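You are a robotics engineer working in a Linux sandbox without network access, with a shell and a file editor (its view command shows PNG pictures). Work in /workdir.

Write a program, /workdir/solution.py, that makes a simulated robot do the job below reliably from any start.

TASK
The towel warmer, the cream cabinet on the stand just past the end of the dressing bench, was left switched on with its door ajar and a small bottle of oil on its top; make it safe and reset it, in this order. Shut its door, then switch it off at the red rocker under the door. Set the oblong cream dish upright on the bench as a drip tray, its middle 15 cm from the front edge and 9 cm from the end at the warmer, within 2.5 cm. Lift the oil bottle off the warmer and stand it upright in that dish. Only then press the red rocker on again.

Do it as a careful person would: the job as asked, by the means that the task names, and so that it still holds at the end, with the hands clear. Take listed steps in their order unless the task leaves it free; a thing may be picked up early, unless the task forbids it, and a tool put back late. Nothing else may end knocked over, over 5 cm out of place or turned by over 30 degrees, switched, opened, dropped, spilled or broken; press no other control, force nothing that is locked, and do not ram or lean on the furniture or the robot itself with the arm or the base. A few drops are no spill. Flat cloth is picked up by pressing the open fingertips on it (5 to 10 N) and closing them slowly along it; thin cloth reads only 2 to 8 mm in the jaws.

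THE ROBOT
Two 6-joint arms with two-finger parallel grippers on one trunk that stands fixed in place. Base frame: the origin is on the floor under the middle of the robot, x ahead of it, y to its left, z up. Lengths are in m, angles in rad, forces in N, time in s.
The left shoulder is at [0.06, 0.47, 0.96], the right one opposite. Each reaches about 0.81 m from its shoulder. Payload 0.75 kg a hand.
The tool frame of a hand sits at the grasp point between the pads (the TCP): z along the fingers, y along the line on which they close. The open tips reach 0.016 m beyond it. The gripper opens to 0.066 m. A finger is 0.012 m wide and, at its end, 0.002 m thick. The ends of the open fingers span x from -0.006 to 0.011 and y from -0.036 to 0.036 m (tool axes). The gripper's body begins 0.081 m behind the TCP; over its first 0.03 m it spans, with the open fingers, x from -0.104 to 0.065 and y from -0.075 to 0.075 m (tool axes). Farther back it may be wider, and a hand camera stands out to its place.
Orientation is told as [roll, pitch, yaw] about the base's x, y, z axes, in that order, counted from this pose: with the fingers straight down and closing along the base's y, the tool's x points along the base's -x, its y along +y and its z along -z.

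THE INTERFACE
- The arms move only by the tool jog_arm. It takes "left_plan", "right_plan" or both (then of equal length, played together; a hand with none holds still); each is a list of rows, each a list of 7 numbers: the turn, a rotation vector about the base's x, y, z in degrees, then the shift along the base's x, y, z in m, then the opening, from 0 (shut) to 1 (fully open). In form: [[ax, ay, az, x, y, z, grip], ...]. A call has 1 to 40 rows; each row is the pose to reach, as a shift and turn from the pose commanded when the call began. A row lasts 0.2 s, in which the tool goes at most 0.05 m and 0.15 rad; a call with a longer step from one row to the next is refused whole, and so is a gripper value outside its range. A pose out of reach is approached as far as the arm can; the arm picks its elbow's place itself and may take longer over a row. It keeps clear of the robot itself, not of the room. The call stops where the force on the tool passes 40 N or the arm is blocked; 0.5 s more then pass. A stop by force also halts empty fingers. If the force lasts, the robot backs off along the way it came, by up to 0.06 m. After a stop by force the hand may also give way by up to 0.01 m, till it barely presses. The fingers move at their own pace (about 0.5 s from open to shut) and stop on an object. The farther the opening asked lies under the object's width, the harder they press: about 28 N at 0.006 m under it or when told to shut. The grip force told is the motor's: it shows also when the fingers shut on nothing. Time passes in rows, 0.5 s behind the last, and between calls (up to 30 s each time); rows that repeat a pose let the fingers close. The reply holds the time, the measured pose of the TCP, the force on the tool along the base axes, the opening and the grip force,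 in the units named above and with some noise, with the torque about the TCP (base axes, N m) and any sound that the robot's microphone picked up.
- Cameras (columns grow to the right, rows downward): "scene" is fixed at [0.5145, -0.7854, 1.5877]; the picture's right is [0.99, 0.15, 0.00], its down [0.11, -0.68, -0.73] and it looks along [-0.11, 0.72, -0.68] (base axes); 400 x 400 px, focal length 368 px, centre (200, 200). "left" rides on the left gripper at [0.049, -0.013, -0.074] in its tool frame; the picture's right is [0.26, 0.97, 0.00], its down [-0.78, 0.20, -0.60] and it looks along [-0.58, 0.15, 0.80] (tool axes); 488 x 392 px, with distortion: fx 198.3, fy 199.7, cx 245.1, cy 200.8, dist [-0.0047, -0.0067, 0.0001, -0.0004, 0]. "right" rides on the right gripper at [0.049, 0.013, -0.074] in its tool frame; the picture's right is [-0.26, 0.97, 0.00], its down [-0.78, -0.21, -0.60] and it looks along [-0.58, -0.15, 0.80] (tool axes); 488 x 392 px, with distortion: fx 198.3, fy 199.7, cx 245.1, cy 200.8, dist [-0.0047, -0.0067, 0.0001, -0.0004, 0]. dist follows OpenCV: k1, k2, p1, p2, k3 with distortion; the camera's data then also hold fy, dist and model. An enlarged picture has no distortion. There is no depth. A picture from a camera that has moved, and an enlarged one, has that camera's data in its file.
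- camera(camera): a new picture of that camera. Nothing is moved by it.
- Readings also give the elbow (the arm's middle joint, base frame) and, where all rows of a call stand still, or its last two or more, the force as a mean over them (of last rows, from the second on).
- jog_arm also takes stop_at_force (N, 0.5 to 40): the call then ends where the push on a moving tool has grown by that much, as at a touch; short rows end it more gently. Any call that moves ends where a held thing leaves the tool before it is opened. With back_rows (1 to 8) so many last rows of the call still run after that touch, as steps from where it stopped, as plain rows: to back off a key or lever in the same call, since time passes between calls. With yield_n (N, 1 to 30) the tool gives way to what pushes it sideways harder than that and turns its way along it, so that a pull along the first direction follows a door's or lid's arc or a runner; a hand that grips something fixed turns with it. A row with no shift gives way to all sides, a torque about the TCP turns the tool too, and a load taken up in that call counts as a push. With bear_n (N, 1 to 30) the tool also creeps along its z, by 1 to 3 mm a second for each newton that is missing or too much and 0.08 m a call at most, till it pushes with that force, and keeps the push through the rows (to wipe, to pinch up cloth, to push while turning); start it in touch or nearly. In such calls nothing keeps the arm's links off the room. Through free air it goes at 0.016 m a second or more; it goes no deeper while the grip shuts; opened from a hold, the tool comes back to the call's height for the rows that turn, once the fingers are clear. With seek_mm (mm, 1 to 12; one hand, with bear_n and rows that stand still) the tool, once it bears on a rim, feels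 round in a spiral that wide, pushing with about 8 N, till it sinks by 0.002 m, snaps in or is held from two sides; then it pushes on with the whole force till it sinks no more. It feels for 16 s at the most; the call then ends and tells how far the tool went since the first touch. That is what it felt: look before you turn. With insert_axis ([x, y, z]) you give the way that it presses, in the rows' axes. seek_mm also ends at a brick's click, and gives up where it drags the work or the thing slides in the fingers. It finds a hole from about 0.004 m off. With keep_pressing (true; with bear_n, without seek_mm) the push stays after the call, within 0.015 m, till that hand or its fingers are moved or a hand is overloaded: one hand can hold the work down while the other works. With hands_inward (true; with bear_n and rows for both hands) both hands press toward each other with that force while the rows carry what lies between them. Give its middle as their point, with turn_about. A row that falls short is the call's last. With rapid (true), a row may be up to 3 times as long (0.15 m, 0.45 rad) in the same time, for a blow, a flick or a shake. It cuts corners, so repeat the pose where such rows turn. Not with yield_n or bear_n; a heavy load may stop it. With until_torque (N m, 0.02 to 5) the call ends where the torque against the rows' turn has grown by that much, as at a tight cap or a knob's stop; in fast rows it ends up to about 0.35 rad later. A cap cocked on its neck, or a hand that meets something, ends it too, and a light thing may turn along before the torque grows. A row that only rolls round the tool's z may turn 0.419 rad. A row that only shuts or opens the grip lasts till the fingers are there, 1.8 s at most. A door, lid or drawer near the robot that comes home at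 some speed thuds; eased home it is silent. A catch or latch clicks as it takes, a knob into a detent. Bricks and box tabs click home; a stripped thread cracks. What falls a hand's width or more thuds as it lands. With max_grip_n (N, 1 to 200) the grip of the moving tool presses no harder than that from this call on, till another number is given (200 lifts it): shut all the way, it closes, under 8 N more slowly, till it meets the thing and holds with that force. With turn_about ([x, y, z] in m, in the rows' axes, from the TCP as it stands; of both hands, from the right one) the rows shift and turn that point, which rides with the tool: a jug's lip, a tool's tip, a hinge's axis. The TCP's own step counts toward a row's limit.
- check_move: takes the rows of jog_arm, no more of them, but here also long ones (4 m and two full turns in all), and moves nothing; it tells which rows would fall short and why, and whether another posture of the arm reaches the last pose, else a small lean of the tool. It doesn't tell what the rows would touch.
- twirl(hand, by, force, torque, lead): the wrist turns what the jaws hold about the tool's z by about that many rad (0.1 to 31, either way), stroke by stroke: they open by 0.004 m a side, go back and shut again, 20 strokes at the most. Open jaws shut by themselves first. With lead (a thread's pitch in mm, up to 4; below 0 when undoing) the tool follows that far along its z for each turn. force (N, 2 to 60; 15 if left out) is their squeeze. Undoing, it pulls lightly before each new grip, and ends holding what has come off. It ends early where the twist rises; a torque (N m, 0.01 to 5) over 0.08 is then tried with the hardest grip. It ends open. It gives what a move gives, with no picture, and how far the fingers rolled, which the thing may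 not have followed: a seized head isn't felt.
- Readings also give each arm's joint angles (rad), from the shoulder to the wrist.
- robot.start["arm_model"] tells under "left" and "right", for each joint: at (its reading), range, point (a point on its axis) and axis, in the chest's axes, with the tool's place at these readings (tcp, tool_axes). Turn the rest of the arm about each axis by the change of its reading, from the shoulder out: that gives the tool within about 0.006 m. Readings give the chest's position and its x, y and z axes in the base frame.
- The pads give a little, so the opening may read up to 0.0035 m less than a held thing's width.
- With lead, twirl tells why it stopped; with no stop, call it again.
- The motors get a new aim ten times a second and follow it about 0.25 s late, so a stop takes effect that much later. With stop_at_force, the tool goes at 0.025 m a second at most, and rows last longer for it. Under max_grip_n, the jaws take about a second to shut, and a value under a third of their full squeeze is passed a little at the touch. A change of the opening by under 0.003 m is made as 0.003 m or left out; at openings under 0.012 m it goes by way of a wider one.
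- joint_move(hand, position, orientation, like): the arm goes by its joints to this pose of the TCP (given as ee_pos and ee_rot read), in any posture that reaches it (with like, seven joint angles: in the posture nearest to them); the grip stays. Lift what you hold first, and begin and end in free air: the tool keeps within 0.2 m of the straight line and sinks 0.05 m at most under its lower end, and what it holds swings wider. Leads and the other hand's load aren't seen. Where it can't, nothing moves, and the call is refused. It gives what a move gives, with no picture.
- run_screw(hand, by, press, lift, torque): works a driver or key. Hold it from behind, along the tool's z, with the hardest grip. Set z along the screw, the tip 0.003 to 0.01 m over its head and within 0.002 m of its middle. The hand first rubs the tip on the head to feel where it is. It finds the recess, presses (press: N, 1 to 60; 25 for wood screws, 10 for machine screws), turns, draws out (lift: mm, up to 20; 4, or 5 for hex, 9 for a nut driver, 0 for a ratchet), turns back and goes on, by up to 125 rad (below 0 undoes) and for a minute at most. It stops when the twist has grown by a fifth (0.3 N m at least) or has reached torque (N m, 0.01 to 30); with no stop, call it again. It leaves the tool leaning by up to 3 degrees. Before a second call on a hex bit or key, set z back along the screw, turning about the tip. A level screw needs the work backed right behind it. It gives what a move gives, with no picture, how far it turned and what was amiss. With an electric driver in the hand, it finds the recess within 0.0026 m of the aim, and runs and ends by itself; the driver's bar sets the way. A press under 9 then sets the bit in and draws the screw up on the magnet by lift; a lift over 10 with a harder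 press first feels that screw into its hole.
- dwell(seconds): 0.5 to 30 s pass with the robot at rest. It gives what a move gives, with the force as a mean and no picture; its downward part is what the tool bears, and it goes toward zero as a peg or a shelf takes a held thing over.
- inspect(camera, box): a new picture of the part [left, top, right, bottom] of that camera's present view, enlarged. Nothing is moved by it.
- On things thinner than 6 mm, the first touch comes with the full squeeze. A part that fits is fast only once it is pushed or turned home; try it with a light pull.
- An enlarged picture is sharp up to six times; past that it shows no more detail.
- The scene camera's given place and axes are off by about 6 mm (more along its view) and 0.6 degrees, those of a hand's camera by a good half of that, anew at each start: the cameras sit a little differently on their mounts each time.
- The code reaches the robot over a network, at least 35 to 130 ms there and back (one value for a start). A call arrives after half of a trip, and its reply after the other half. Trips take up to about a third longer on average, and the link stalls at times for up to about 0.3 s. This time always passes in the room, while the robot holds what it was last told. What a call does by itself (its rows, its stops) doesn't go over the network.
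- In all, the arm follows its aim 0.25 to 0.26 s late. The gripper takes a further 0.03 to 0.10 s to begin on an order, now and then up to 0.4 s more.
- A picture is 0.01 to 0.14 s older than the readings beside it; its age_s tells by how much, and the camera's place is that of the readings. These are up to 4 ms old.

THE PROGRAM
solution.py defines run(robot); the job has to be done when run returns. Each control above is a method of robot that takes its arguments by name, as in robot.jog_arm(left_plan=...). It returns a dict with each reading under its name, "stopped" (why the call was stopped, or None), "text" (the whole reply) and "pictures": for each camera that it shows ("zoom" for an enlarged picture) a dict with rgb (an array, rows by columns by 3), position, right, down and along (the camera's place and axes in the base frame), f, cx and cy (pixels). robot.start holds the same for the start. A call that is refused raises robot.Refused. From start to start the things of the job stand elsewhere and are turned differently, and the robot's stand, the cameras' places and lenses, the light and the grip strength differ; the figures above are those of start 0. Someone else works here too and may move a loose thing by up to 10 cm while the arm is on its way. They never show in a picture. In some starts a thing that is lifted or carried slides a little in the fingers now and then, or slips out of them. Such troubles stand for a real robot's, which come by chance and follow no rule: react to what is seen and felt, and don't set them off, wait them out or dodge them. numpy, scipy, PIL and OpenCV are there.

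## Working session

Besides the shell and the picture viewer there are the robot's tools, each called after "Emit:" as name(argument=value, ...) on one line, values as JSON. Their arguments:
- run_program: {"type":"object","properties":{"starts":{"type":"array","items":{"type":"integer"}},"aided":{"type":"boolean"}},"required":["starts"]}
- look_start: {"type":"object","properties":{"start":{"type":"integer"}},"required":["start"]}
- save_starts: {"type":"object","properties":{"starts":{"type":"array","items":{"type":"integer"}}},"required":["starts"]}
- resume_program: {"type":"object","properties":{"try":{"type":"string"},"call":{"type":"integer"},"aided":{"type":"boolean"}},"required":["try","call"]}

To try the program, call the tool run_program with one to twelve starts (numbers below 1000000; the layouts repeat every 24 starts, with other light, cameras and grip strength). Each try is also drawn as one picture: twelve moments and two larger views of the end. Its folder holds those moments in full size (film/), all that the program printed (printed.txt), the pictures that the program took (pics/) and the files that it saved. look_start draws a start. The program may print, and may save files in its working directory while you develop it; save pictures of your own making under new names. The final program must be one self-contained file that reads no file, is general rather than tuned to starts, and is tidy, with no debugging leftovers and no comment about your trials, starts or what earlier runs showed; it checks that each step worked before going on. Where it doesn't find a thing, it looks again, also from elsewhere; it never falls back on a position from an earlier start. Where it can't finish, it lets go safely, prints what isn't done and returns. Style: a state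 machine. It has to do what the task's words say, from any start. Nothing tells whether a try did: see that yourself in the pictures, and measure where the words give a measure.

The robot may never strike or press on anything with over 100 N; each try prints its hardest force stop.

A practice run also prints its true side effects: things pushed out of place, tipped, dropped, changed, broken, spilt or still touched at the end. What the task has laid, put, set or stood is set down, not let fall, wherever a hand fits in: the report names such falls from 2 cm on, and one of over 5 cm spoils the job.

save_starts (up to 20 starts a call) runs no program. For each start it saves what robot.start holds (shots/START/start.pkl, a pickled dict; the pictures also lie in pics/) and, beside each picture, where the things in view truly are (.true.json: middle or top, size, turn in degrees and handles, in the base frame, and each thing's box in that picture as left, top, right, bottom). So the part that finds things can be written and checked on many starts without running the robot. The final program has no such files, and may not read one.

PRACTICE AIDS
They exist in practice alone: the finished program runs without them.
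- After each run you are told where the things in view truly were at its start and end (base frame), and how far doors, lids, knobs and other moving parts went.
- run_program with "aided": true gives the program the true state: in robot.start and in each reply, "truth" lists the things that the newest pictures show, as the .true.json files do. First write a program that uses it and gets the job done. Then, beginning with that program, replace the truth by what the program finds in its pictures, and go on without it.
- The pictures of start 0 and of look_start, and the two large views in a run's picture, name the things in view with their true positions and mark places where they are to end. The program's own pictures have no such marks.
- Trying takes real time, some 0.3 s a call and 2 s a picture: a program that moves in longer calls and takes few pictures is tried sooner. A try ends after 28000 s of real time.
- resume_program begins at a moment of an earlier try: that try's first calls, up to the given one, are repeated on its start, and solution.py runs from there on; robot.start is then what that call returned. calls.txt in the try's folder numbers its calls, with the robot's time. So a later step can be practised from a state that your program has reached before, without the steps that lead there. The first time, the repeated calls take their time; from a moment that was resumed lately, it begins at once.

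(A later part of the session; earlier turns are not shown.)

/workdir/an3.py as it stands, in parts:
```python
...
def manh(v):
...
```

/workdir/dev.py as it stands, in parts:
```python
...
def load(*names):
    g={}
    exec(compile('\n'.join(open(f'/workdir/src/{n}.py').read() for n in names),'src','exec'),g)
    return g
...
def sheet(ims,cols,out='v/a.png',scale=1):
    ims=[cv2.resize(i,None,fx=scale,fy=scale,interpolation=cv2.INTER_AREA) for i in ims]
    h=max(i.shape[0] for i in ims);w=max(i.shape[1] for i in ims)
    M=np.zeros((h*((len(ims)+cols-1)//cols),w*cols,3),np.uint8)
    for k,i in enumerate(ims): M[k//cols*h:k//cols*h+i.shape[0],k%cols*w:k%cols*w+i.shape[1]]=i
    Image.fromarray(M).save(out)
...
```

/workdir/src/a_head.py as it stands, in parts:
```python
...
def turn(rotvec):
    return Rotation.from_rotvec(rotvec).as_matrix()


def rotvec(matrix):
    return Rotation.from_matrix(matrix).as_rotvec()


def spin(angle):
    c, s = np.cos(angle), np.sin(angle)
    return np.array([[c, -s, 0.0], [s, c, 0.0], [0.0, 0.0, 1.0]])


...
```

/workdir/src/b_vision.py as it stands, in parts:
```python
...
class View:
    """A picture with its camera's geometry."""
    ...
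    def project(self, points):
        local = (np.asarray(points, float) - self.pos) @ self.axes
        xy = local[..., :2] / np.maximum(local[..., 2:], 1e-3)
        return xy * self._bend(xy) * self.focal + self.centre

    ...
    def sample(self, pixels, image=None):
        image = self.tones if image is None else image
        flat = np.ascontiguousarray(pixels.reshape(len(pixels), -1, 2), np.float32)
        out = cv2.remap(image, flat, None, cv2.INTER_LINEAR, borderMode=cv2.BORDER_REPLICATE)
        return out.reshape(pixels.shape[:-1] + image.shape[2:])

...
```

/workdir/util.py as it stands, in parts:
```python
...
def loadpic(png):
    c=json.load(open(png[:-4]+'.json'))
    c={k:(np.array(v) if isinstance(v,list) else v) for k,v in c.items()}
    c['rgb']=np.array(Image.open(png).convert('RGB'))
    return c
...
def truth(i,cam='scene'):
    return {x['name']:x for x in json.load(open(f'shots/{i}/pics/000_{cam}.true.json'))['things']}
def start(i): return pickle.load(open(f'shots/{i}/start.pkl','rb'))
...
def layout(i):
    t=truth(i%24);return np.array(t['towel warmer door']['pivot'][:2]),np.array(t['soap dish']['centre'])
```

```bash
cd /workdir; cat src/x_arm.py; cat src/x_run.py; cat util.py dev.py mk.sh mont.py
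```

```text
import pickle, json
LOG=[]
R0=np.diag([-1.0,1.0,-1.0])
def attitude(yaw,tilt,roll=0.0):
    z=np.array([np.cos(tilt)*np.cos(yaw),np.cos(tilt)*np.sin(yaw),-np.sin(tilt)]);y=np.array([-np.sin(yaw),np.cos(yaw),0])
    return np.column_stack([np.cross(y,z),y,z])@spin(roll)
class Arm:
    def __init__(s,robot,side):
        s.robot,s.side=robot,side;s.r=robot.start;s.grip=1.0;s.m=robot.start['arm_model'][side]
        s.sh=np.array(s.m['point'][1])+robot.start['chest position']
    @property
    def pos(s): return np.array(s.r[s.side+'_ee_pos'])
    @property
    def R(s): return Rotation.from_euler('xyz',s.r[s.side+'_ee_rot']).as_matrix()@R0
    def radial(s,p): return np.arctan2(p[1]-s.sh[1],p[0]-s.sh[0])
    def ik(s,p,R):
        w=p-0.1997*R[:,2]-s.sh;a=np.arctan2(w[1],w[0]);r=np.hypot(w[0],w[1]);d=np.hypot(r,w[2])
        u=np.arctan2(r,w[2])-np.arccos(np.clip((d*d+.3059**2-.3**2)/(2*d*.3059),-1,1))
        f=np.arctan2(r-.3059*np.sin(u),w[2]-.3059*np.cos(u))
        M=(spin(a)@turn([0,f,0])).T@R
        e=Rotation.from_matrix(M).as_euler('ZYZ')
        if abs(e[0])>np.pi/2: e=np.array([e[0]-np.sign(e[0])*np.pi,-e[1],e[2]-np.sign(e[2])*np.pi])
        g=-1 if s.side=='left' else 1
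        return [g*a,u-.1974,0,f-u+.1974,g*e[0],e[1],g*e[2]]
    def note(s,tag,r):
        s.r=r;LOG.append((tag,s.side,{k:v for k,v in r.items() if k!='pictures'}))
        q=np.round(r[s.side+'_joint angles'],2).tolist()
        print(f"{tag} t={r['time_s']} p={r[s.side+'_ee_pos']} F={r[s.side+'_wrist_force']} w={r[s.side+'_width']} q={q} stop={r['stopped']}",[l for l in r['text'].split('\n') if not l.startswith(('left','right','chest','time_s'))])
    def go(s,p,R,tag='go'):
        q=s.ik(p,R)
        s.note(tag+str(np.round(p,4)),s.robot.joint_move(hand=s.side,position=list(map(float,p)),orientation=Rotation.from_matrix(R@R0).as_euler('xyz').tolist(),like=list(map(float,q))))
    def jog(s,d,rv=(0,0,0),step=0.02,grip=None,hold=0,tag='jog',**kw):
        if grip is not None: s.grip=grip
        d=np.array(d,float);rv=np.array(rv,float)
        n=int(max(1,np.ceil(np.linalg.norm(d)/step),np.ceil(np.linalg.norm(rv)/.1)))
        rows=[[*map(float,np.degrees(rv)*min(k/n,1)),*map(float,d*min(k/n,1)),s.grip] for k in range(1,n+1+hold)]
        s.note(tag+str(np.round(d,4)),s.robot.jog_arm(**{s.side+'_plan':rows},**kw))
    def cam(s):
        r=s.robot.camera(camera=s.side);LOG.append(('cam',s.side,{k:v for k,v in r.items() if k!='pictures'}));return r
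def zoom(robot,p,half=33):
    v=View(robot.start['pictures']['scene']);u=np.clip(v.project(p),half,400-half)
    r=robot.inspect(camera='scene',box=[int(u[0]-half),int(u[1]-half),int(u[0]+half),int(u[1]+half)]);LOG.append(('zoom','',{k:v for k,v in r.items() if k!='pictures'}));return r
def tr(r,n):
    for t in r['truth']:
        if t['name']==n: return t
def save(): pickle.dump(LOG,open('log.pkl','wb'))
def fk(A,q):
    g=-1 if A.side=='left' else 1
    a=spin(g*q[0]);u=q[1]+.1974;f=q[1]+q[3]
    w=A.sh+a@[.3059*np.sin(u)+.3*np.sin(f),0,.3059*np.cos(u)+.3*np.cos(f)]
    R=a@turn([0,f,0])@spin(g*q[4])@turn([0,q[5],0])@spin(g*q[6])
    return w+.1997*R[:,2],R
def goq(A,q,tag):
    p,R=fk(A,q)
    r=A.robot.joint_move(hand=A.side,position=list(map(float,p)),orientation=Rotation.from_matrix(R@R0).as_euler('xyz').tolist(),like=list(map(float,q)))
    A.r=r;LOG.append((tag,A.side,{'cmd':list(q),**{k:v for k,v in r.items() if k!='pictures'}}))
    if r['stopped']: print(tag,r['stopped'])
def run(robot):
    L=Arm(robot,'left');Rr=Arm(robot,'right')
    L.note=Rr.note=None
    for A in (L,Rr):
        def note(tag,r,A=A):
            A.r=r;LOG.append((tag,A.side,{k:v for k,v in r.items() if k!='pictures'}))
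            if r['stopped']: print(tag,r['stopped'][:80])
        A.note=note
    a=-1.1;Rr.go(np.array([0.06+0.24*np.cos(a),-0.47+0.24*np.sin(a),1.16]),attitude(a,np.pi/2))
    for box in ([0,0,200,200],[200,0,400,200],[0,200,200,400],[200,200,400,400]): robot.inspect(camera="scene",box=box)
    piv=np.array(tr(robot.start,'towel warmer door')['pivot'])*[1,1,0]
    dish=np.array(tr(robot.start,'soap dish')['centre'])
    def dp(ang,out): return piv+spin(-np.radians(ang))@[-out-0.016,-0.27,1.07]
    tilt=np.radians(35)
    L.jog([0,0,0],grip=0)
    p=dp(25,0.05);L.go(p,attitude(L.radial(p),tilt))
    for ang in (25,15,6):
        p=dp(ang,0);L.jog(p-L.pos,rotvec(attitude(L.radial(p),tilt)@L.R.T),step=.01)
    L.jog([.055,0,0],step=.004,stop_at_force=15)
    L.jog([-.08,0,0])
    def visit(A,p,R,name):
        q=np.array(A.ik(p,R));d=np.array([.02,-.04,0,-.03,.04,.03,.04])
        d[1]=-.06;d[3]=.04
        goq(A,q+d,name+'0');goq(A,q,name+'1');A.cam();zoom(robot,p,40)
        goq(A,q+d,name+'2')
    rad=np.radians
    p=piv+[-.08,-.35,.88];visit(L,p,attitude(L.radial(p),rad(28)),'rocker')
    L.jog([0,0,0],grip=1)
    p=piv+[-.15,-.25,1.22];L.go(p,attitude(L.radial(p),rad(20)))
    p=piv+[.067,-.298,1.214];R=attitude(L.radial(p),rad(20));visit(L,p-.08*R[:,2],R,'top')
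    p=piv+[-.17,-.42,1.15];L.go(p,attitude(L.radial(p),rad(20)))
    p=piv+[-.06,-.51,.93];visit(L,p,attitude(L.radial(p),rad(20)),'lstand')
    p=piv+[-.17,-.42,1.1];L.go(p,attitude(L.radial(p),rad(20)))
    L.go(np.array([.3,.4,1.16]),attitude(-.3,np.pi/2))
    Rr.go(np.array([.35,-.47,1.1]),attitude(0,rad(60)))
    p=dish+[-.08,0,.08];visit(Rr,p,attitude(0,rad(62),np.pi/2),'dishA')
    p=dish+[-.04,-.045,.08];visit(Rr,p,attitude(0,rad(55)),'dishB')
    p=piv+[.037,-.67,1.0];visit(Rr,p,attitude(Rr.radial(p),rad(42)),'goal')
    p=piv+[-.05,-.51,.875];R=attitude(Rr.radial(p),rad(42));visit(Rr,p-.08*R[:,2],R,'rstand')
    save()
import json,pickle,numpy as np,cv2
from PIL import Image
np.set_printoptions(precision=4,suppress=True,linewidth=200)
def loadpic(png):
    c=json.load(open(png[:-4]+'.json'))
    c={k:(np.array(v) if isinstance(v,list) else v) for k,v in c.items()}
    c['rgb']=np.array(Image.open(png).convert('RGB'))
    return c
def proj(c,P):
    P=np.atleast_2d(P)-c['position']
    x,y,z=P@c['right'],P@c['down'],P@c['along']
    x=x/z;y=y/z
    if 'dist' in c:
        k1,k2,p1,p2,k3=c['dist'];r2=x*x+y*y;s=1+k1*r2+k2*r2*r2
        x,y=x*s,y*s
    return np.c_[c['cx']+c['f']*x,c['cy']+c.get('fy',c['f'])*y]
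def ray(c,uv):
    uv=np.atleast_2d(uv).astype(float)
    x=(uv[:,0]-c['cx'])/c['f'];y=(uv[:,1]-c['cy'])/c.get('fy',c['f'])
    return x[:,None]*c['right']+y[:,None]*c['down']+c['along']
def onz(c,uv,z):
    d=ray(c,uv);t=(z-c['position'][2])/d[:,2]
    return c['position']+t[:,None]*d
def truth(i,cam='scene'):
    return {x['name']:x for x in json.load(open(f'shots/{i}/pics/000_{cam}.true.json'))['things']}
def start(i): return pickle.load(open(f'shots/{i}/start.pkl','rb'))
import glob
def mosaic(d,first=1):
    fs=sorted(glob.glob(d+'/pics/*_zoom.png'))[first-1:first+3]
    ps=[loadpic(f) for f in fs]
    c=dict(ps[0]);c['rgb']=np.vstack([np.hstack([ps[0]['rgb'],ps[1]['rgb']]),np.hstack([ps[2]['rgb'],ps[3]['rgb']])])
    return c
def layout(i):
    t=truth(i%24);return np.array(t['towel warmer door']['pivot'][:2]),np.array(t['soap dish']['centre'])
import glob
from util import *
def load(*names):
    g={}
    exec(compile('\n'.join(open(f'/workdir/src/{n}.py').read() for n in names),'src','exec'),g)
    return g
def draw(m,fit=None,img=None,scale=1):
    view,P,T,S,U=m
    im=(view.rgb if img is None else img).copy()
    if scale!=1 and img is None: im=cv2.resize(im,None,fx=scale,fy=scale,interpolation=cv2.INTER_CUBIC)
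    px=(view.project(P)+0.5)*scale-0.5
    for k,(p,u) in enumerate(zip(px,U)):
        if u and np.abs(p).max()<5000:
            col=(0,255,0) if fit is None or fit.hits[k] else (255,0,0)
            cv2.circle(im,(int(p[0]*16),int(p[1]*16)),20,col,-1,cv2.LINE_AA,4)
    return im
def sheet(ims,cols,out='v/a.png',scale=1):
    ims=[cv2.resize(i,None,fx=scale,fy=scale,interpolation=cv2.INTER_AREA) for i in ims]
    h=max(i.shape[0] for i in ims);w=max(i.shape[1] for i in ims)
    M=np.zeros((h*((len(ims)+cols-1)//cols),w*cols,3),np.uint8)
    for k,i in enumerate(ims): M[k//cols*h:k//cols*h+i.shape[0],k%cols*w:k%cols*w+i.shape[1]]=i
    Image.fromarray(M).save(out)
def mosaic2(d,first=1):
    c=mosaic(d,first);base=loadpic(d+'/pics/000_scene.png')['rgb'].astype(np.float32)
    im=c['rgb'].astype(np.float32)
    for r in (0,1):
        for k in (0,1):
            t=im[r*400:r*400+400,k*400:k*400+400];b=base[r*200:r*200+200,k*200:k*200+200]
            t*=np.median((b+1)/(cv2.resize(t,(200,200),interpolation=cv2.INTER_AREA)+1),axis=(0,1))
    c['rgb']=np.clip(im,0,255).astype(np.uint8);return c
#!/bin/bash
cd /workdir/src; cat $(for n in "$@"; do echo $n.py; done) > ../solution.py
import sys
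from PIL import Image, ImageDraw
def mont(files,out,cols=3,scale=1.0,label=True):
    ims=[Image.open(f).convert('RGB') for f in files]
    w=int(max(i.width for i in ims)*scale);h=int(max(i.height for i in ims)*scale)
    rows=(len(ims)+cols-1)//cols
    M=Image.new('RGB',(w*cols,h*rows))
    for k,(i,f) in enumerate(zip(ims,files)):
        if scale!=1: i=i.resize((int(i.width*scale),int(i.height*scale)),Image.LANCZOS)
        if label: ImageDraw.Draw(i).text((3,3),'/'.join(f.split('/')[-3::2]),fill=(255,0,255))
        M.paste(i,((k%cols)*w,(k//cols)*h))
    M.save(out)
if __name__=='__main__':
    mont(sys.argv[4:],sys.argv[1],int(sys.argv[2]),float(sys.argv[3]))
```

```bash
cd /workdir; cat ba.py; cat ba2.py; cat an3.py
```

```text
from dev import *
globals().update(load('a_head','b_vision'))
from scipy.optimize import least_squares
names='tx0 tx1 ty tz0 tz1 bx0 bx1 by0 by1 br px0 px1 py0 pz0 dy0 dy1 dx0 dx1 dz0 dz1 dr cx cy cr sx sz'.split()
D0=dict(zip(names,[-.245,.17,.6,.79,.84, .03,.305,-.408,.003,.004, .018,.30,-.408,.812, -.408,.003,0.0,.027,.86,1.138,.003, -.113,-.58,.002,-.10,.80]))
def model(view,D,piv):
    pose=(piv[0],piv[1],0)
    trunk=Box((D['tx0'],-D['ty'],D['tz0']),(D['tx1'],D['ty'],D['tz1']),0.0)
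    body=Box((D['bx0'],D['by0'],.858),(D['bx1'],D['by1'],1.14),D['br'],pose)
    pl=Box((D['px0'],D['py0'],D['pz0']),(D['px1'],D['by1'],.856),0.003,pose)
    door=Box((D['dx0'],D['dy0'],D['dz0']),(D['dx1'],D['dy1'],D['dz1']),D['dr'],(piv[0],piv[1],np.radians(-25)))
    bench=Box((D['cx'],D['cy']-.7,.81),(D['cx']+.6,D['cy'],.85),D['cr'],pose)
    stand=Box((D['sx'],-.58,.77),(.6,.15,D['sz']),.004,pose)
    bl=[body,door,bench,trunk]
    a=wire(view,[(trunk,'+x+z',50),(trunk,'+x-z',50),(trunk,'-x+z',50),(trunk,'+y+z',30),(trunk,'+x+y',4,(.2,.8))],bl,True)
    b=wire(view,[(body,f,20) for f in ('-x+z','+x+z','+y+z','-y+z','-x-y','+x-y')]+[(pl,'-y-z',15),(pl,'-x-z',15),(pl,'-x-y',4,(.2,.8))]+[(door,f,20) for f in ('-x+z','+x+z','-x-y','+x-y','+x-z','-x-z')]+[(bench,'-x+z',30),(bench,'+y+z',30),(stand,'-x+z',20)],bl)
    return (view,*[np.concatenate([x,y]) for x,y in zip(a[1:],b[1:])])
S=[10,13,19,27,30,37,2,7,12,18,20,35]
V=[View(mosaic2(f'runs/006_start{i}')) for i in S];PV=[layout(i)[0] for i in S]
sp=np.array([.005,.005,.008,.0105,.0105,.0105])
D=dict(D0);C=[np.zeros(6) for _ in S]
for it in range(5):
    rows=[];fits=[]
    for k,(v,piv) in enumerate(zip(V,PV)):
        f=Fit(lambda c:model(v.nudged(c),D,piv),C[k],sp,(24,16,10,6,4,3) if it<2 else (4,3),prior=np.zeros(6));C[k]=f.values;fits.append(f)
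    # joint linear step
    n=len(names);H=np.zeros((n+6*len(S),)*2);g=np.zeros(len(H))
    J=[];O=[];W=[]
    for k,(v,piv) in enumerate(zip(V,PV)):
        vv,P,T,sg,U=model(v.nudged(C[k]),D,piv);px,nr=vv.normals(P,T);off,con=find_edges(vv,px,nr,[8,6,4,3,3][it],sg)
        j=np.zeros((len(P),len(H)))
        for i,nm in enumerate(names):
            D2=dict(D);D2[nm]+=1e-5;j[:,i]=((vv.project(model(vv,D2,piv)[1])-px)*nr).sum(1)*1e5
        for i in range(6):
            c=C[k].copy();c[i]+=1e-5;j[:,n+6*k+i]=((v.nudged(c).project(P)-px)*nr).sum(1)*1e5
        J.append(j);O.append(off);W.append(U*(con>.012))
    J=np.vstack(J);O=np.concatenate(O);W=np.concatenate(W)
    sig=np.r_[[1e-6 if a in('br','dr','cr') else .01 for a in names],np.tile(sp,len(S))];cur=np.r_[[D[a]-D0[a] for a in names],np.concatenate(C)]
    miss=O
    for w in (5,3,2,1.5,1,1,1):
        ww=W/(1+(miss/w)**2)**2*.25
        st=np.linalg.solve((J.T*ww)@J+np.diag(1/sig**2),(J.T*ww)@O-cur/sig**2);miss=O-J@st
    for i,nm in enumerate(names): D[nm]+=st[i]
    C=[C[k]+st[n+6*k:n+6*k+6] for k in range(len(S))]
    print([round(float(f.support),2) for f in fits])
print({k:round(float(v),4) for k,v in D.items()});print(np.array(C))
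pickle.dump((D,dict(zip(S,C))),open('ba.pkl','wb'))
sheet([draw(model(V[k].nudged(C[k]),D,PV[k]),fits[k]) for k in (0,5,8,10)],2,scale=.7)
from dev import *
globals().update(load('a_head','b_vision','x_arm'))
names='x0 x1 yi yo zt a b c d'.split()
D0=dict(zip(names,[-.005,.005,.0335,.035,.016,.4,0,.4,.3]));SD=np.array([.002,.002,.001,.002,.001,.3,.05,.3,.3])
def model(view,D):
    P=[];T=[]
    for s in (-1,1):
        A=np.array([D['x1'],s*D['yi'],D['zt']]);B=np.array([D['x0'],s*D['yi'],D['zt']]);O=np.array([D['x1'],s*D['yo'],D['zt']])
        for p,q,n in ((O+.022*np.array([D['c'],s*D['d'],-1]),O,12),(A,B,8),(B,B+.03*np.array([-D['a'],s*D['b'],-1]),12)):
            t=np.linspace(.2,.8,n)[:,None] if n==8 else np.linspace(.08,.92,n)[:,None]
            P.append(p+t*(q-p));T.append(np.tile(unit(q-p)*s,(n,1)))
    P=np.vstack(P);return view,P,np.vstack(T),np.ones(len(P)),np.ones(len(P),bool)
V=[]
for side,g in (('left',1),('right',-1)):
    ax=np.array([[.2559*g,.9667,0],[-.776,.2055*g,-.5964],[-.5766,.1525*g,.8027]]).T
    for i in range(40): V.append(View(start(i)['pictures'][side]).posed([.0486,-.0129*g,-.074],ax))
sp=np.array([.004,.004,.006,.006,.006,.006])
D=dict(D0);C=[np.zeros(6) for _ in V]
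for it in range(6):
    fits=[Fit(lambda c:model(v.nudged(c),D),C[k],sp,(30,20,12,8,4,3) if it<4 else (4,3),prior=np.zeros(6),faint=.04) for k,v in enumerate(V)];C=[f.values for f in fits]
    n=len(names);N=n+6*len(V);J=[];O=[];W=[]
    for k,v in enumerate(V):
        vv,P,T,sg,U=model(v.nudged(C[k]),D);px,nr=vv.normals(P,T);off,con=find_edges(vv,px,nr,[12,8,4,3,3,3][it],sg)
        j=np.zeros((len(P),N))
        for i,nm in enumerate(names):
            D2=dict(D);D2[nm]+=1e-5;j[:,i]=((vv.project(model(vv,D2)[1])-px)*nr).sum(1)*1e5
        for i in range(6):
            c=C[k].copy();c[i]+=1e-5;j[:,n+6*k+i]=((v.nudged(c).project(P)-px)*nr).sum(1)*1e5
        J.append(j);O.append(off);W.append(con>.04)
    J=np.vstack(J);O=np.concatenate(O);W=np.concatenate(W)
    sig=np.r_[SD,np.tile(sp,len(V))];cur=np.r_[[D[a]-D0[a] for a in names],np.concatenate(C)];miss=O
    for w in (8,5,3,2,1.5,1,1,1):
        ww=W/(1+(miss/w)**2)**2*.25
        st=np.linalg.solve((J.T*ww)@J+np.diag(1/sig**2),(J.T*ww)@O-cur/sig**2);miss=O-J@st
    for i,nm in enumerate(names): D[nm]+=st[i]
    C=[C[k]+st[n+6*k:n+6*k+6] for k in range(len(V))]
    print(np.sort([f.support for f in fits])[[0,1,2,5,10,40]],np.median(abs(miss)))
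print({k:round(float(v),4) for k,v in D.items()});C=np.array(C);print(C.mean(0),C.std(0),abs(C).max(0))
sheet([draw(model(V[k].nudged(C[k]),D),fits[k])[80:330,50:440] for k in np.argsort([f.support for f in fits])[[0,1,2,40]]],4)
from dev import *
import re
globals().update(load('a_head','b_vision','x_arm'))
def lines(v):
    g=v.tones[...,0];im=np.clip((g-3.4)*220,0,255)
    g=np.log(v.rgb.astype(np.float32).mean(-1)+25)
    im=np.clip(128+(g-cv2.GaussianBlur(g,(0,0),12))*500,0,255).astype(np.uint8)
    seg=cv2.createLineSegmentDetector().detect(im)[0].reshape(-1,2,2)
    ln=np.linalg.norm(seg[:,0]-seg[:,1],axis=1)
    dark=cv2.dilate((v.rgb.max(-1)<0.33*np.percentile(v.rgb.max(-1),80)).astype(np.float32),np.ones((13,13)))
    t=np.linspace(.1,.9,7)[None,:,None]
    k=(ln>14)&(v.sample(seg[:,:1]+t*(seg[:,1:]-seg[:,:1]),dark).mean(1)<.6)
    return seg[k],ln[k]
def manh(v):
    seg,ln=lines(v);r=v.rays(seg);n=unit(np.cross(r[:,0],r[:,1]));mid=unit(r.sum(1))
    g=np.radians(np.arange(-16,16.1,2));G=np.array([(a,b,c) for a in g for b in g for c in g]);Rs=turn(G)
    def res(Rs): return np.abs(np.einsum('gij,sj->gsi',Rs,n))/np.sqrt(1.02-np.einsum('gij,sj->gsi',Rs,mid)**2)
    w=np.minimum(ln,80)
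    sc=(np.exp(-.5*(res(Rs).min(-1)/.025)**2)*w).sum(1)/w.sum()-.002*(np.linalg.norm(G,axis=1)/.05)**2
    R=Rs[sc.argmax()]
    for wd in (.03,.02,.015,.01,.01):
        e=res(R[None])[0];ax=e.argmin(1);m=n@R.T;d=np.eye(3)[ax];rr=(m*d).sum(1)
        ww=w/(1+(e.min(1)/wd)**2)**2/40/.01**2;J=np.cross(m,d)
        H=(J.T*ww)@J+np.eye(3)/.08**2
        R=turn(np.linalg.solve(H,-(J.T*ww)@rr-rotvec(R)/.08**2))@R
    return R,np.sqrt(np.diag(np.linalg.inv(H))),seg,np.where(e.min(1)<.02,ax,-1)
if __name__=='__main__':
  np.set_printoptions(formatter={'float':lambda x:'%5.1f'%x})
  ims=[]
  for s in (19,20,27,7):
    fs=[f for f in sorted(glob.glob(f'runs/008_start{s}/pics/*.png')) if re.search('left|right',f.split('/')[-1])]
    for nm,f in zip('l0 r0 rocker top lstand dishA dishB goal rstand'.split(),fs):
        v=View(loadpic(f));R,sd,seg,ax=manh(v)
        print(s,nm.ljust(7),np.degrees(rotvec(R)),np.degrees(sd),len(seg),(ax>=0).sum())
        im=v.rgb.copy()
        for sg,a in zip(seg,ax): cv2.line(im,tuple(sg[0].astype(int).tolist()),tuple(sg[1].astype(int).tolist()),[(255,0,0),(0,200,0),(0,0,255),(255,255,0)][a],1)
        if s==19 and nm!='r0': ims.append(im)
  sheet(ims,4)
```

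```bash
cd /workdir; ls runs runs/008_start19 runs/008_start19/pics; python mont.py v/a.png 4 0.9 $(ls runs/008_start19/pics/*left.png runs/008_start19/pics/*right.png | sort)
```

```text
runs:
003_start13
004_start13
005_start13
006_start10
006_start12
006_start13
006_start18
006_start19
006_start2
006_start20
006_start27
006_start30
006_start35
006_start37
006_start7
007_start19
008_start19
008_start20
008_start27
008_start7

runs/008_start19:
calls.txt
film
film.png
log.pkl
pics
printed.txt
solution.py

runs/008_start19/pics:
000_left.json
000_left.png
000_right.json
000_right.png
000_scene.json
000_scene.png
002_zoom.json
002_zoom.png
003_zoom.json
003_zoom.png
004_zoom.json
004_zoom.png
005_zoom.json
005_zoom.png
017_left.json
017_left.png
018_zoom.json
018_zoom.png
025_left.json
025_left.png
026_zoom.json
026_zoom.png
032_left.json
032_left.png
033_zoom.json
033_zoom.png
042_right.json
042_right.png
043_zoom.json
043_zoom.png
047_right.json
047_right.png
048_zoom.json
048_zoom.png
053_right.json
053_right.png
054_zoom.json
054_zoom.png
058_right.json
058_right.png
059_zoom.json
059_zoom.png
```

View /workdir/v/a.png

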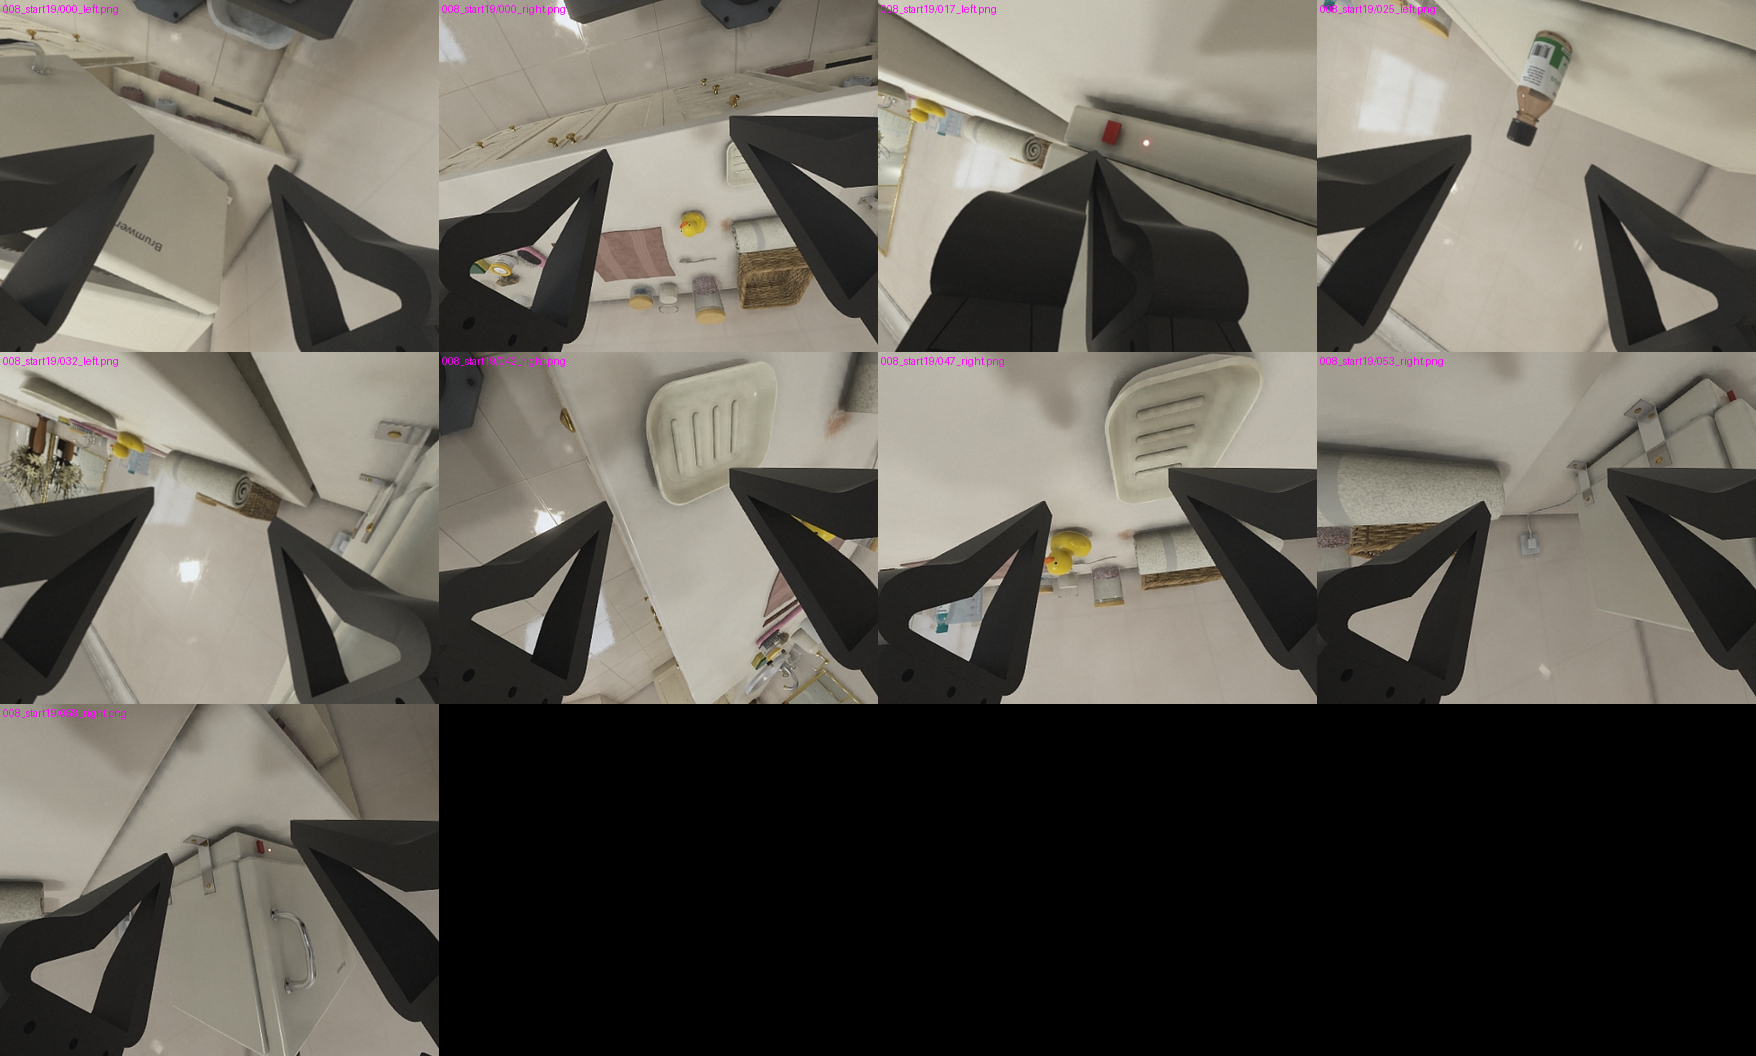

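View /workdir/start0/pics/000_scene.png

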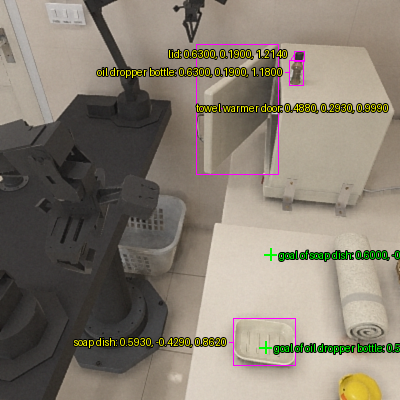

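```bash
cd /workdir; cat > an4.py <<'E'
from an3 import *
from scipy.optimize import least_squares
np.set_printoptions(formatter={'float':lambda x:'%5.1f'%x})
def fkq(side,q):
    g=-1 if side=='left' else 1
    a=spin(g*q[0]);u=q[1]+.1974;f=q[1]+q[3]
    w=np.array([.06,-g*.47,.96])+a@[.3059*np.sin(u)+.3*np.sin(f),0,.3059*np.cos(u)+.3*np.cos(f)]
    R=a@turn([0,f,0])@spin(g*q[4])@turn([0,q[5],0])@spin(g*q[6])
    return w+.1997*R[:,2],R
out={}
for s in (19,20,27,7):
    log=pickle.load(open(f'runs/008_start{s}/log.pkl','rb'))
    st=start(s)
    qs={'left':[np.array(st['left_joint angles'])],'right':[np.array(st['right_joint angles'])]}
    for k,(tag,side,r) in enumerate(log):
        if tag=='cam': qs[side].append(np.array(log[k-1][2][side+'_joint angles']))
    for side in ('left','right'):
        fs=sorted(glob.glob(f'runs/008_start{s}/pics/*_{side}.png'))
        Rs=[manh(View(loadpic(f)))[0] for f in fs]
        out[s,side]=(qs[side],Rs,fs)
        def res(x):
            d=np.insert(x[:6],2,0)
            return np.r_[np.concatenate([rotvec(R@fkq(side,q)[1]@(fkq(side,q+d)[1]@turn(x[6:])).T)/.005 for q,R in zip(qs[side],Rs)]),x[:6]/.05,x[6:]/.006]
        o=least_squares(res,np.zeros(9))
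        print(s,side,np.degrees(o.x));print('   res',np.degrees(o.fun[:-9]*.005).reshape(-1,3).tolist().__repr__()[:0],*np.degrees(o.fun[:-9]*.005).reshape(-1,3))
        print('   raw',*[np.degrees(rotvec(R)) for R in Rs])
pickle.dump(out,open('an4.pkl','wb'))
E
python an4.py
```

```text
19 left [ -1.6   0.1   0.1   5.1  -0.5   3.1   0.0  -0.0  -0.0]
   res  [  0.0   0.2  -0.0] [  0.1   0.5  -0.1] [ -0.2  -0.2   0.0] [ -0.1  -0.4   0.2]
   raw [ -4.8  -0.2   3.1] [ -4.4   3.2   7.4] [ -7.6   2.6   2.1] [ -4.8   4.1   6.4]
19 right [  0.2   0.2   0.2  -0.2   0.9  -2.3  -0.1   0.1  -0.0]
   res  [ -0.2  -0.1   0.2] [ -0.1  -0.1  -0.3] [  0.4   0.3  -0.1] [ -0.1  -0.0   0.2] [ -0.2  -0.2   0.0]
   raw [ -0.3   1.2   2.6] [ -1.9   0.7   1.9] [ -1.6   1.3   2.0] [ -2.3  -0.0   2.1] [ -2.3  -0.8   2.0]
20 left [  0.4  -0.6  -0.6  -1.9  -0.0   1.3   0.0   0.0  -0.0]
   res  [  0.0   0.1   0.1] [  0.4  -0.1  -0.1] [ -0.1  -0.0  -0.2] [ -0.2   0.0   0.2]
   raw [  1.8  -1.1   1.6] [ -0.3  -1.2  -1.3] [ -0.2  -1.4   0.3] [ -0.9  -1.1  -0.7]
20 right [  0.1  -0.6  -0.6   0.8   1.2   1.5  -0.1   0.4   0.0]
   res  [ -0.2  -0.2  -0.0] [  0.2  -0.1  -0.2] [  0.4  -0.0  -0.1] [ -0.3   0.1   0.6] [ -0.3   0.0  -0.3]
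   raw [  0.7   0.3  -1.2] [  1.9   0.0  -1.6] [  2.1   0.6  -1.6] [  1.2   1.4  -0.4] [  0.8   1.7  -1.5]
27 left [  0.6  -0.2  -0.2  -0.7   0.1   0.5  -0.1  -0.0  -0.0]
   res  [ -0.0   0.3  -0.2] [ -0.4   0.2  -0.5] [  0.3  -0.0   0.2] [ -0.3  -0.1   0.4]
   raw [  0.7  -0.0  -0.1] [ -0.6   0.0  -1.3] [  0.3  -0.3  -0.0] [ -0.5  -0.2  -0.4]
27 right [ -0.4  -0.1  -0.1   0.9  -0.4  -2.7   0.5   0.0  -0.0]
   res  [ -0.1  -0.1   0.0] [  0.1   0.2   0.0] [ -0.0  -0.0  -0.1] [ -0.1   0.2  -0.2] [  0.1  -0.1   0.3]
   raw [  0.2  -0.7   2.7] [ -0.2   1.2   1.8] [ -1.0   0.4   1.2] [ -1.1  -1.1   0.5] [ -0.5  -1.8   0.8]
7 left [  1.0  -0.0  -0.0  -2.9   0.1   0.6  -0.1  -0.0  -0.0]
   res  [  0.1  -0.1   0.0] [ -0.1   0.0  -0.0] [ -0.1   0.2  -0.1] [  0.2  -0.2   0.1]
   raw [  3.1  -0.1   0.6] [  0.5  -0.3  -3.3] [  2.2  -0.4  -0.4] [  1.1  -1.0  -2.8]
7 right [  0.7  -0.2  -0.2  -1.9  -1.3  -1.7  -0.2   0.1  -0.0]
   res  [ -0.1  -0.3   0.0] [ -0.0  -0.2  -0.1] [ -0.2   0.5  -0.0] [  0.1  -0.1  -0.1] [ -0.0   0.1   0.1]
   raw [ -1.7  -1.9   1.8] [ -1.1  -2.8   3.1] [ -1.5  -1.7   3.3] [ -1.0  -3.3   2.2] [ -0.2  -3.2   2.7]
```

```bash
cd /workdir; cat > an5.py <<'E'
from util import *
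s=start(0)
for side in ('left','right'):
    m=s['arm_model'][side]
    for k,v in m.items(): print(side,k,v)
print([k for k in s])
rows=[]
for d in glob.glob('runs/008*/log.pkl'):
    log=pickle.load(open(d,'rb'));prev={}
    for tag,side,r in log:
        if side and side+'_joint angles' in r:
            q=np.array(r[side+'_joint angles'])
            if 'cmd' in r and side in prev: rows.append((q,np.array(r['cmd'])-q,q-prev[side]))
            prev[side]=q
Q,B,D=map(np.array,zip(*rows))
u=Q[:,1]+.1974;f=Q[:,1]+Q[:,3]
re=.3059*np.sin(u);rf=.3*np.sin(f);rt=.2*np.sin(f+Q[:,5])
for j in (0,1,3,4,5,6):
    for sg in (1,-1):
        k=D[:,j]*sg>.008
        for nm,X in (('c',np.ones((len(Q),1))),('rw',np.c_[np.ones(len(Q)),re+rf]),('all',np.c_[np.ones(len(Q)),re,rf,rt])):
            c=np.linalg.lstsq(X[k],B[k,j]*1e3,rcond=None)[0];print(j,sg,k.sum(),nm,c.round(1),np.std(B[k,j]*1e3-X[k]@c).round(1),end=' | ')
        print()
for i in range(24):
    t=truth(i);t.update(truth(i,'right'));p,d=layout(i)
    print(i,p,d[:2],(d[:2]-p).round(3),{n[:12]:(np.array(x.get('centre',x.get('top')))[:2]-d[:2]).round(3).tolist() for n,x in t.items() if 'warmer' not in n and n not in('soap dish','lid','oil dropper bottle','dressing bench top') and np.linalg.norm(np.array(x.get('centre',x.get('top')))[:2]-d[:2])<.24})
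print(truth(0))
E
python an5.py
```

```text
left at [-0.00262, -0.33563, 0.0, 1.58476, 0.00122, 1.90031, -0.00401]
left range [[-3.05433, 3.05433], [-1.81514, 1.22173], [0.0, 0.0], [0.03491, 3.10669], [-3.05433, 3.05433], [-1.8326, 2.19911], [-3.05433, 3.05433]]
left point [[0.06, 0.47, -0.048], [0.06, 0.47, 0.0], [0.06, 0.47, 0.0], [0.0174, 0.4699, 0.3029], [0.2071, 0.4704, 0.3661], [0.302, 0.4707, 0.3977], [0.3012, 0.4705, 0.293]]
left axis [[0.0, 0.0, -1.0], [-0.0027, 1.0, 0.0], [0.0, 0.0, 0.0], [-0.0027, 1.0, 0.0], [-0.9487, -0.0025, -0.3162], [-0.0023, 1.0, -0.0011], [0.0077, 0.0011, 1.0]]
left slides [False, False, False, False, False, False, False]
left tcp [0.3005, 0.4704, 0.198]
left tool_axes [[-1.0, 0.0008, 0.0069], [0.0008, 1.0, -0.0011], [-0.0069, -0.0011, -1.0]]
right at [0.00105, -0.33667, 0.0, 1.58476, -0.0014, 1.90014, 0.00244]
right range [[-3.05433, 3.05433], [-1.81514, 1.22173], [0.0, 0.0], [0.03491, 3.10669], [-3.05433, 3.05433], [-1.8326, 2.19911], [-3.05433, 3.05433]]
right point [[0.06, -0.47, -0.0481], [0.06, -0.47, 0.0], [0.06, -0.47, 0.0], [0.0171, -0.47, 0.3028], [0.2068, -0.4698, 0.3663], [0.3016, -0.4697, 0.398], [0.3009, -0.4699, 0.2932]]
right axis [[0.0, 0.0, 1.0], [-0.0011, 1.0, 0.0], [0.0, 0.0, 0.0], [-0.0011, 1.0, 0.0], [0.9484, 0.001, 0.3172], [-0.0006, 1.0, -0.0013], [-0.0066, -0.0013, -1.0]]
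right slides [False, False, False, False, False, False, False]
right tcp [0.3004, -0.47, 0.1982]
right tool_axes [[-1.0, 0.0027, 0.0058], [0.0026, 1.0, -0.0013], [-0.0058, -0.0013, -1.0]]
['stopped', 'text', 'time_s', 'left_ee_pos', 'left_ee_rot', 'left_wrist_force', 'left_wrist_torque', 'left_width', 'left_finger_force', 'left_joint angles', 'left_elbow', 'right_ee_pos', 'right_ee_rot', 'right_wrist_force', 'right_wrist_torque', 'right_width', 'right_finger_force', 'right_joint angles', 'right_elbow', 'chest position', 'chest axes', 'pictures', 'arm_model']
0 1 44 c [2.8] 1.8 | 0 1 44 rw [ 3.3 -1.2] 1.8 | 0 1 44 all [  5.4  -1.5  -3.4 -10.9] 1.7 | 
0 -1 38 c [-2.6] 1.3 | 0 -1 38 rw [-1.9 -1.7] 1.3 | 0 -1 38 all [-5.9 -4.8 12.2  5.6] 1.1 | 
1 1 51 c [-3.3] 3.1 | 1 1 51 rw [  8.7 -31.4] 1.6 | 1 1 51 all [  7.1 -31.1 -29.8   7.6] 1.5 | 
1 -1 31 c [-42.5] 7.6 | 1 -1 31 rw [-10.9 -81.8] 2.9 | 1 -1 31 all [-11.6 -94.  -55.5 -32.2] 1.6 | 
3 1 41 c [4.5] 2.5 | 3 1 41 rw [ 6. -4.] 2.5 | 3 1 41 all [  7.5   1.  -14.2   2.8] 2.4 | 
3 -1 42 c [-13.4] 2.9 | 3 -1 42 rw [-17.4  10.1] 2.7 | 3 -1 42 all [ -8.1  11.7 -12.3 -25.3] 2.4 | 
4 1 44 c [2.] 7.6 | 4 1 44 rw [-5.  18.4] 7.4 | 4 1 44 all [-8.2 16.  28.1  7.7] 7.4 | 
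4 -1 36 c [-3.] 12.4 | 4 -1 36 rw [-13.2  26.5] 12.2 | 4 -1 36 all [-10.8  38.5  -4.5  31.3] 11.9 | 
5 1 29 c [1.] 3.8 | 5 1 29 rw [ 3.1 -5.4] 3.7 | 5 1 29 all [  7.9 -11.7   0.2 -38.2] 3.2 | 
5 -1 54 c [-9.3] 4.1 | 5 -1 54 rw [-9.7  1.2] 4.1 | 5 -1 54 all [ -6.   -4.6   7.7 -32.8] 3.8 | 
6 1 41 c [2.3] 11.8 | 6 1 41 rw [  7.3 -13.3] 11.7 | 6 1 41 all [  9.1 -19.   -2.1 -28.6] 11.6 | 
6 -1 40 c [-1.4] 7.6 | 6 -1 40 rw [  8.4 -25.5] 7.2 | 6 -1 40 all [ -3.1 -35.8   1.4  44.9] 6.9 | 
0 [0.563 0.488] [ 0.593 -0.429] [ 0.03  -0.917] {}
1 [0.463 0.488] [ 0.468 -0.259] [ 0.005 -0.747] {}
2 [0.563 0.488] [ 0.537 -0.203] [-0.026 -0.691] {}
3 [0.463 0.488] [ 0.417 -0.188] [-0.046 -0.676] {}
4 [0.513 0.638] [ 0.482 -0.242] [-0.031 -0.88 ] {}
5 [0.513 0.638] [ 0.602 -0.167] [ 0.089 -0.805] {}
6 [0.613 0.538] [ 0.558 -0.358] [-0.055 -0.896] {}
7 [0.513 0.638] [ 0.622 -0.184] [ 0.109 -0.822] {}
8 [0.563 0.588] [ 0.559 -0.288] [-0.004 -0.876] {}
9 [0.613 0.488] [ 0.545 -0.335] [-0.068 -0.823] {}
10 [0.463 0.488] [ 0.412 -0.208] [-0.051 -0.696] {}
11 [0.513 0.638] [ 0.619 -0.302] [ 0.106 -0.94 ] {}
12 [0.613 0.538] [ 0.618 -0.234] [ 0.005 -0.772] {}
13 [0.463 0.488] [ 0.458 -0.288] [-0.005 -0.776] {}
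14 [0.513 0.638] [ 0.604 -0.256] [ 0.091 -0.894] {}
15 [0.563 0.588] [ 0.662 -0.259] [ 0.099 -0.847] {}
16 [0.563 0.588] [ 0.564 -0.273] [ 0.001 -0.861] {}
17 [0.613 0.538] [ 0.591 -0.193] [-0.022 -0.731] {}
18 [0.513 0.538] [ 0.564 -0.249] [ 0.051 -0.787] {}
19 [0.513 0.538] [ 0.501 -0.315] [-0.012 -0.853] {}
20 [0.613 0.488] [ 0.693 -0.356] [ 0.08  -0.844] {}
21 [0.613 0.538] [ 0.57 -0.28] [-0.043 -0.818] {}
22 [0.513 0.538] [ 0.592 -0.252] [ 0.079 -0.79 ] {}
23 [0.513 0.538] [ 0.574 -0.204] [ 0.061 -0.742] {}
{'towel warmer door': {'name': 'towel warmer door', 'centre': [0.488, 0.293, 0.999], 'handles': [[0.365, 0.158, 1.0]], 'moves': 'turns', 'axis': [0.0, 0.0, -1.0], 'pivot': [0.563, 0.488, 0.97], 'now': 25.0, 'shut_open': [0.0, 110.0], 'box': [196, 44, 278, 174]}, 'soap dish': {'name': 'soap dish', 'centre': [0.593, -0.429, 0.862], 'size': [0.125, 0.09, 0.024], 'yaw': 180.0, 'tilt': 0, 'foot_top_z': [0.85, 0.874], 'box': [233, 318, 295, 365]}, 'oil dropper bottle': {'name': 'oil dropper bottle', 'centre': [0.63, 0.19, 1.18], 'size': [0.032, 0.032, 0.08], 'yaw': 180.0, 'tilt': 0, 'foot_top_z': [1.14, 1.22], 'box': [289, 60, 303, 85]}, 'lid': {'name': 'lid', 'centre': [0.63, 0.19, 1.214], 'size': [0.024, 0.024, 0.018], 'yaw': -180.0, 'tilt': 0, 'foot_top_z': [1.205, 1.223], 'box': [294, 51, 304, 61]}}
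```

```bash
cd /workdir; cat > an6.py <<'E'
from dev import *
globals().update(load('a_head','b_vision'))
ims=[]
for i in range(24):
    v=View(start(i)['pictures']['scene']);p,d=layout(i)
    xs=p[0]+np.linspace(-.16,.36,260);ys=p[1]+np.linspace(-.54,-1.14,300)
    P=np.stack([*np.meshgrid(xs,ys),np.full((300,260),.86)],-1)
    im=v.sample(v.project(P),v.rgb).copy();cv2.putText(im,str(i),(5,20),0,.7,(255,0,255),2);ims.append(im)
sheet(ims,6)
E
python an6.py
```

```text
(no output)
```

View /workdir/v/a.png

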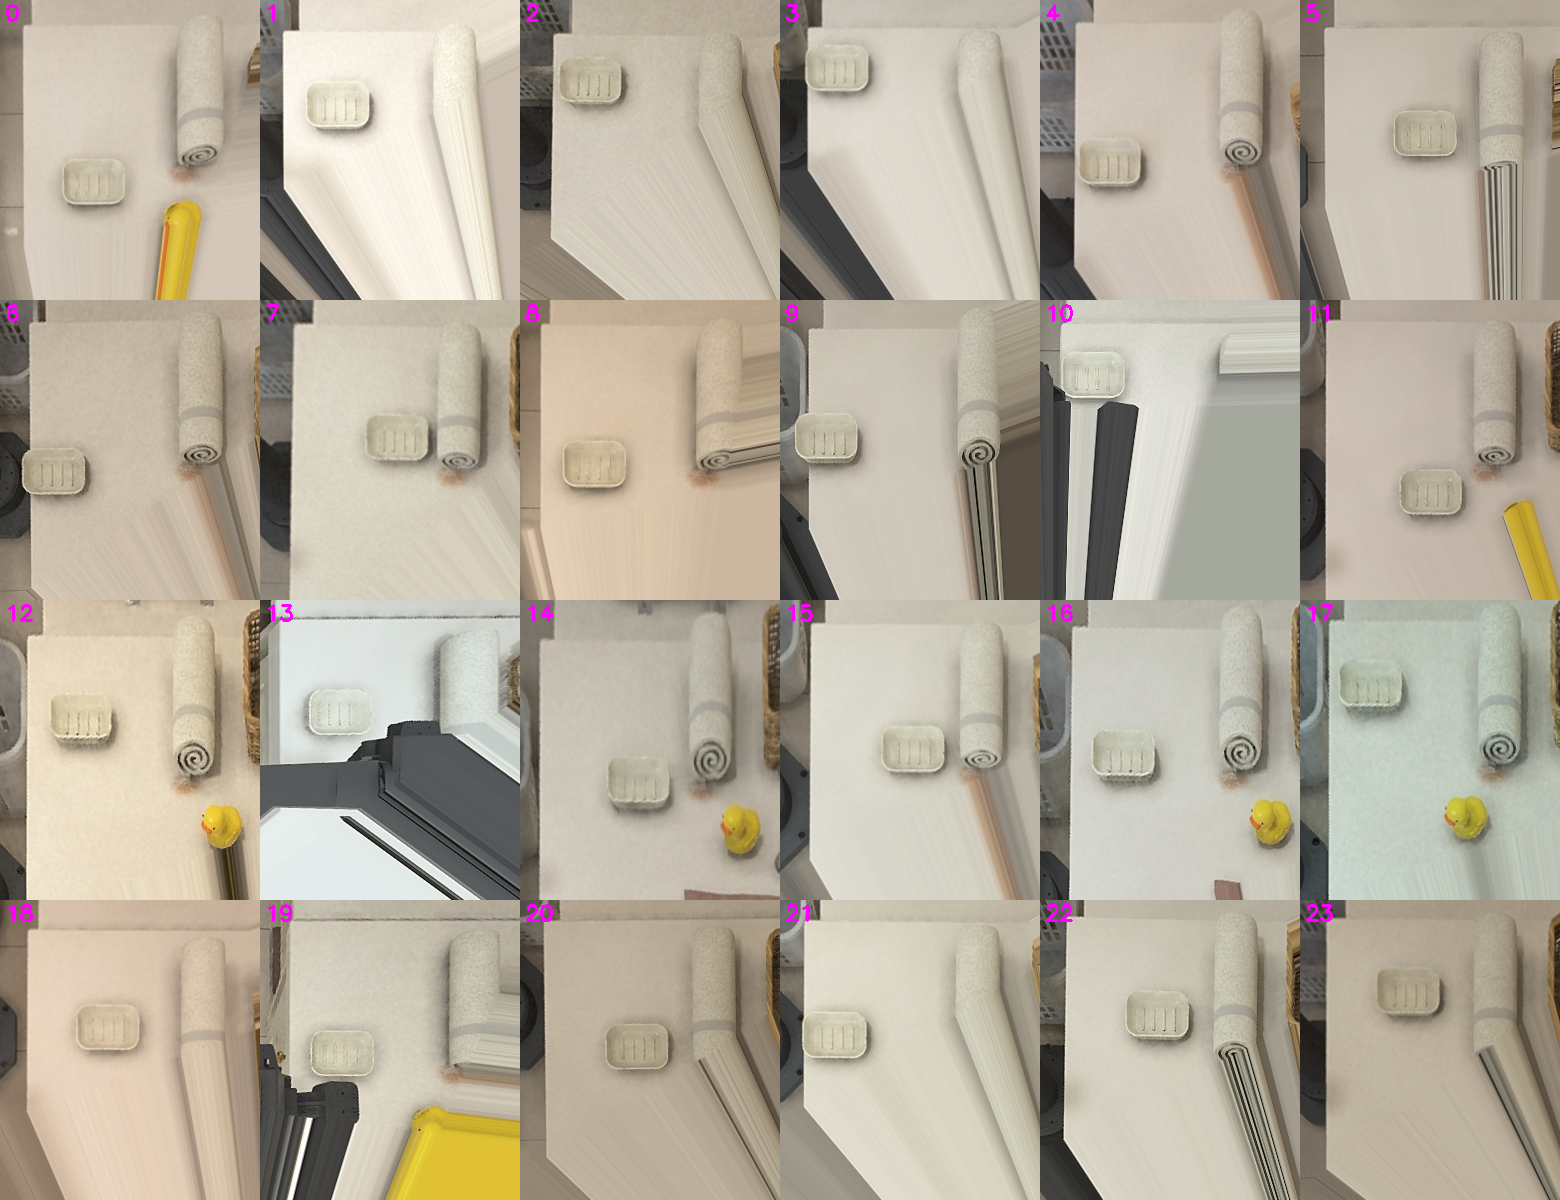

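```bash
cd /workdir; cat > an7.py <<'E'
from dev import *
ims=[];ims2=[]
for s in (19,20,27,7):
    L=sorted(glob.glob(f'runs/008_start{s}/pics/*_left.png'));R=sorted(glob.glob(f'runs/008_start{s}/pics/*_right.png'))
    ims.append(cv2.resize(loadpic(L[2])['rgb'][10:190,175:315],None,fx=3,fy=3,interpolation=cv2.INTER_CUBIC))
    ims2.append(cv2.resize(loadpic(R[1])['rgb'][0:200,200:410],None,fx=2,fy=2,interpolation=cv2.INTER_CUBIC))
sheet(ims+ims2,4)
E
python an7.py
```

```text
(no output)
```

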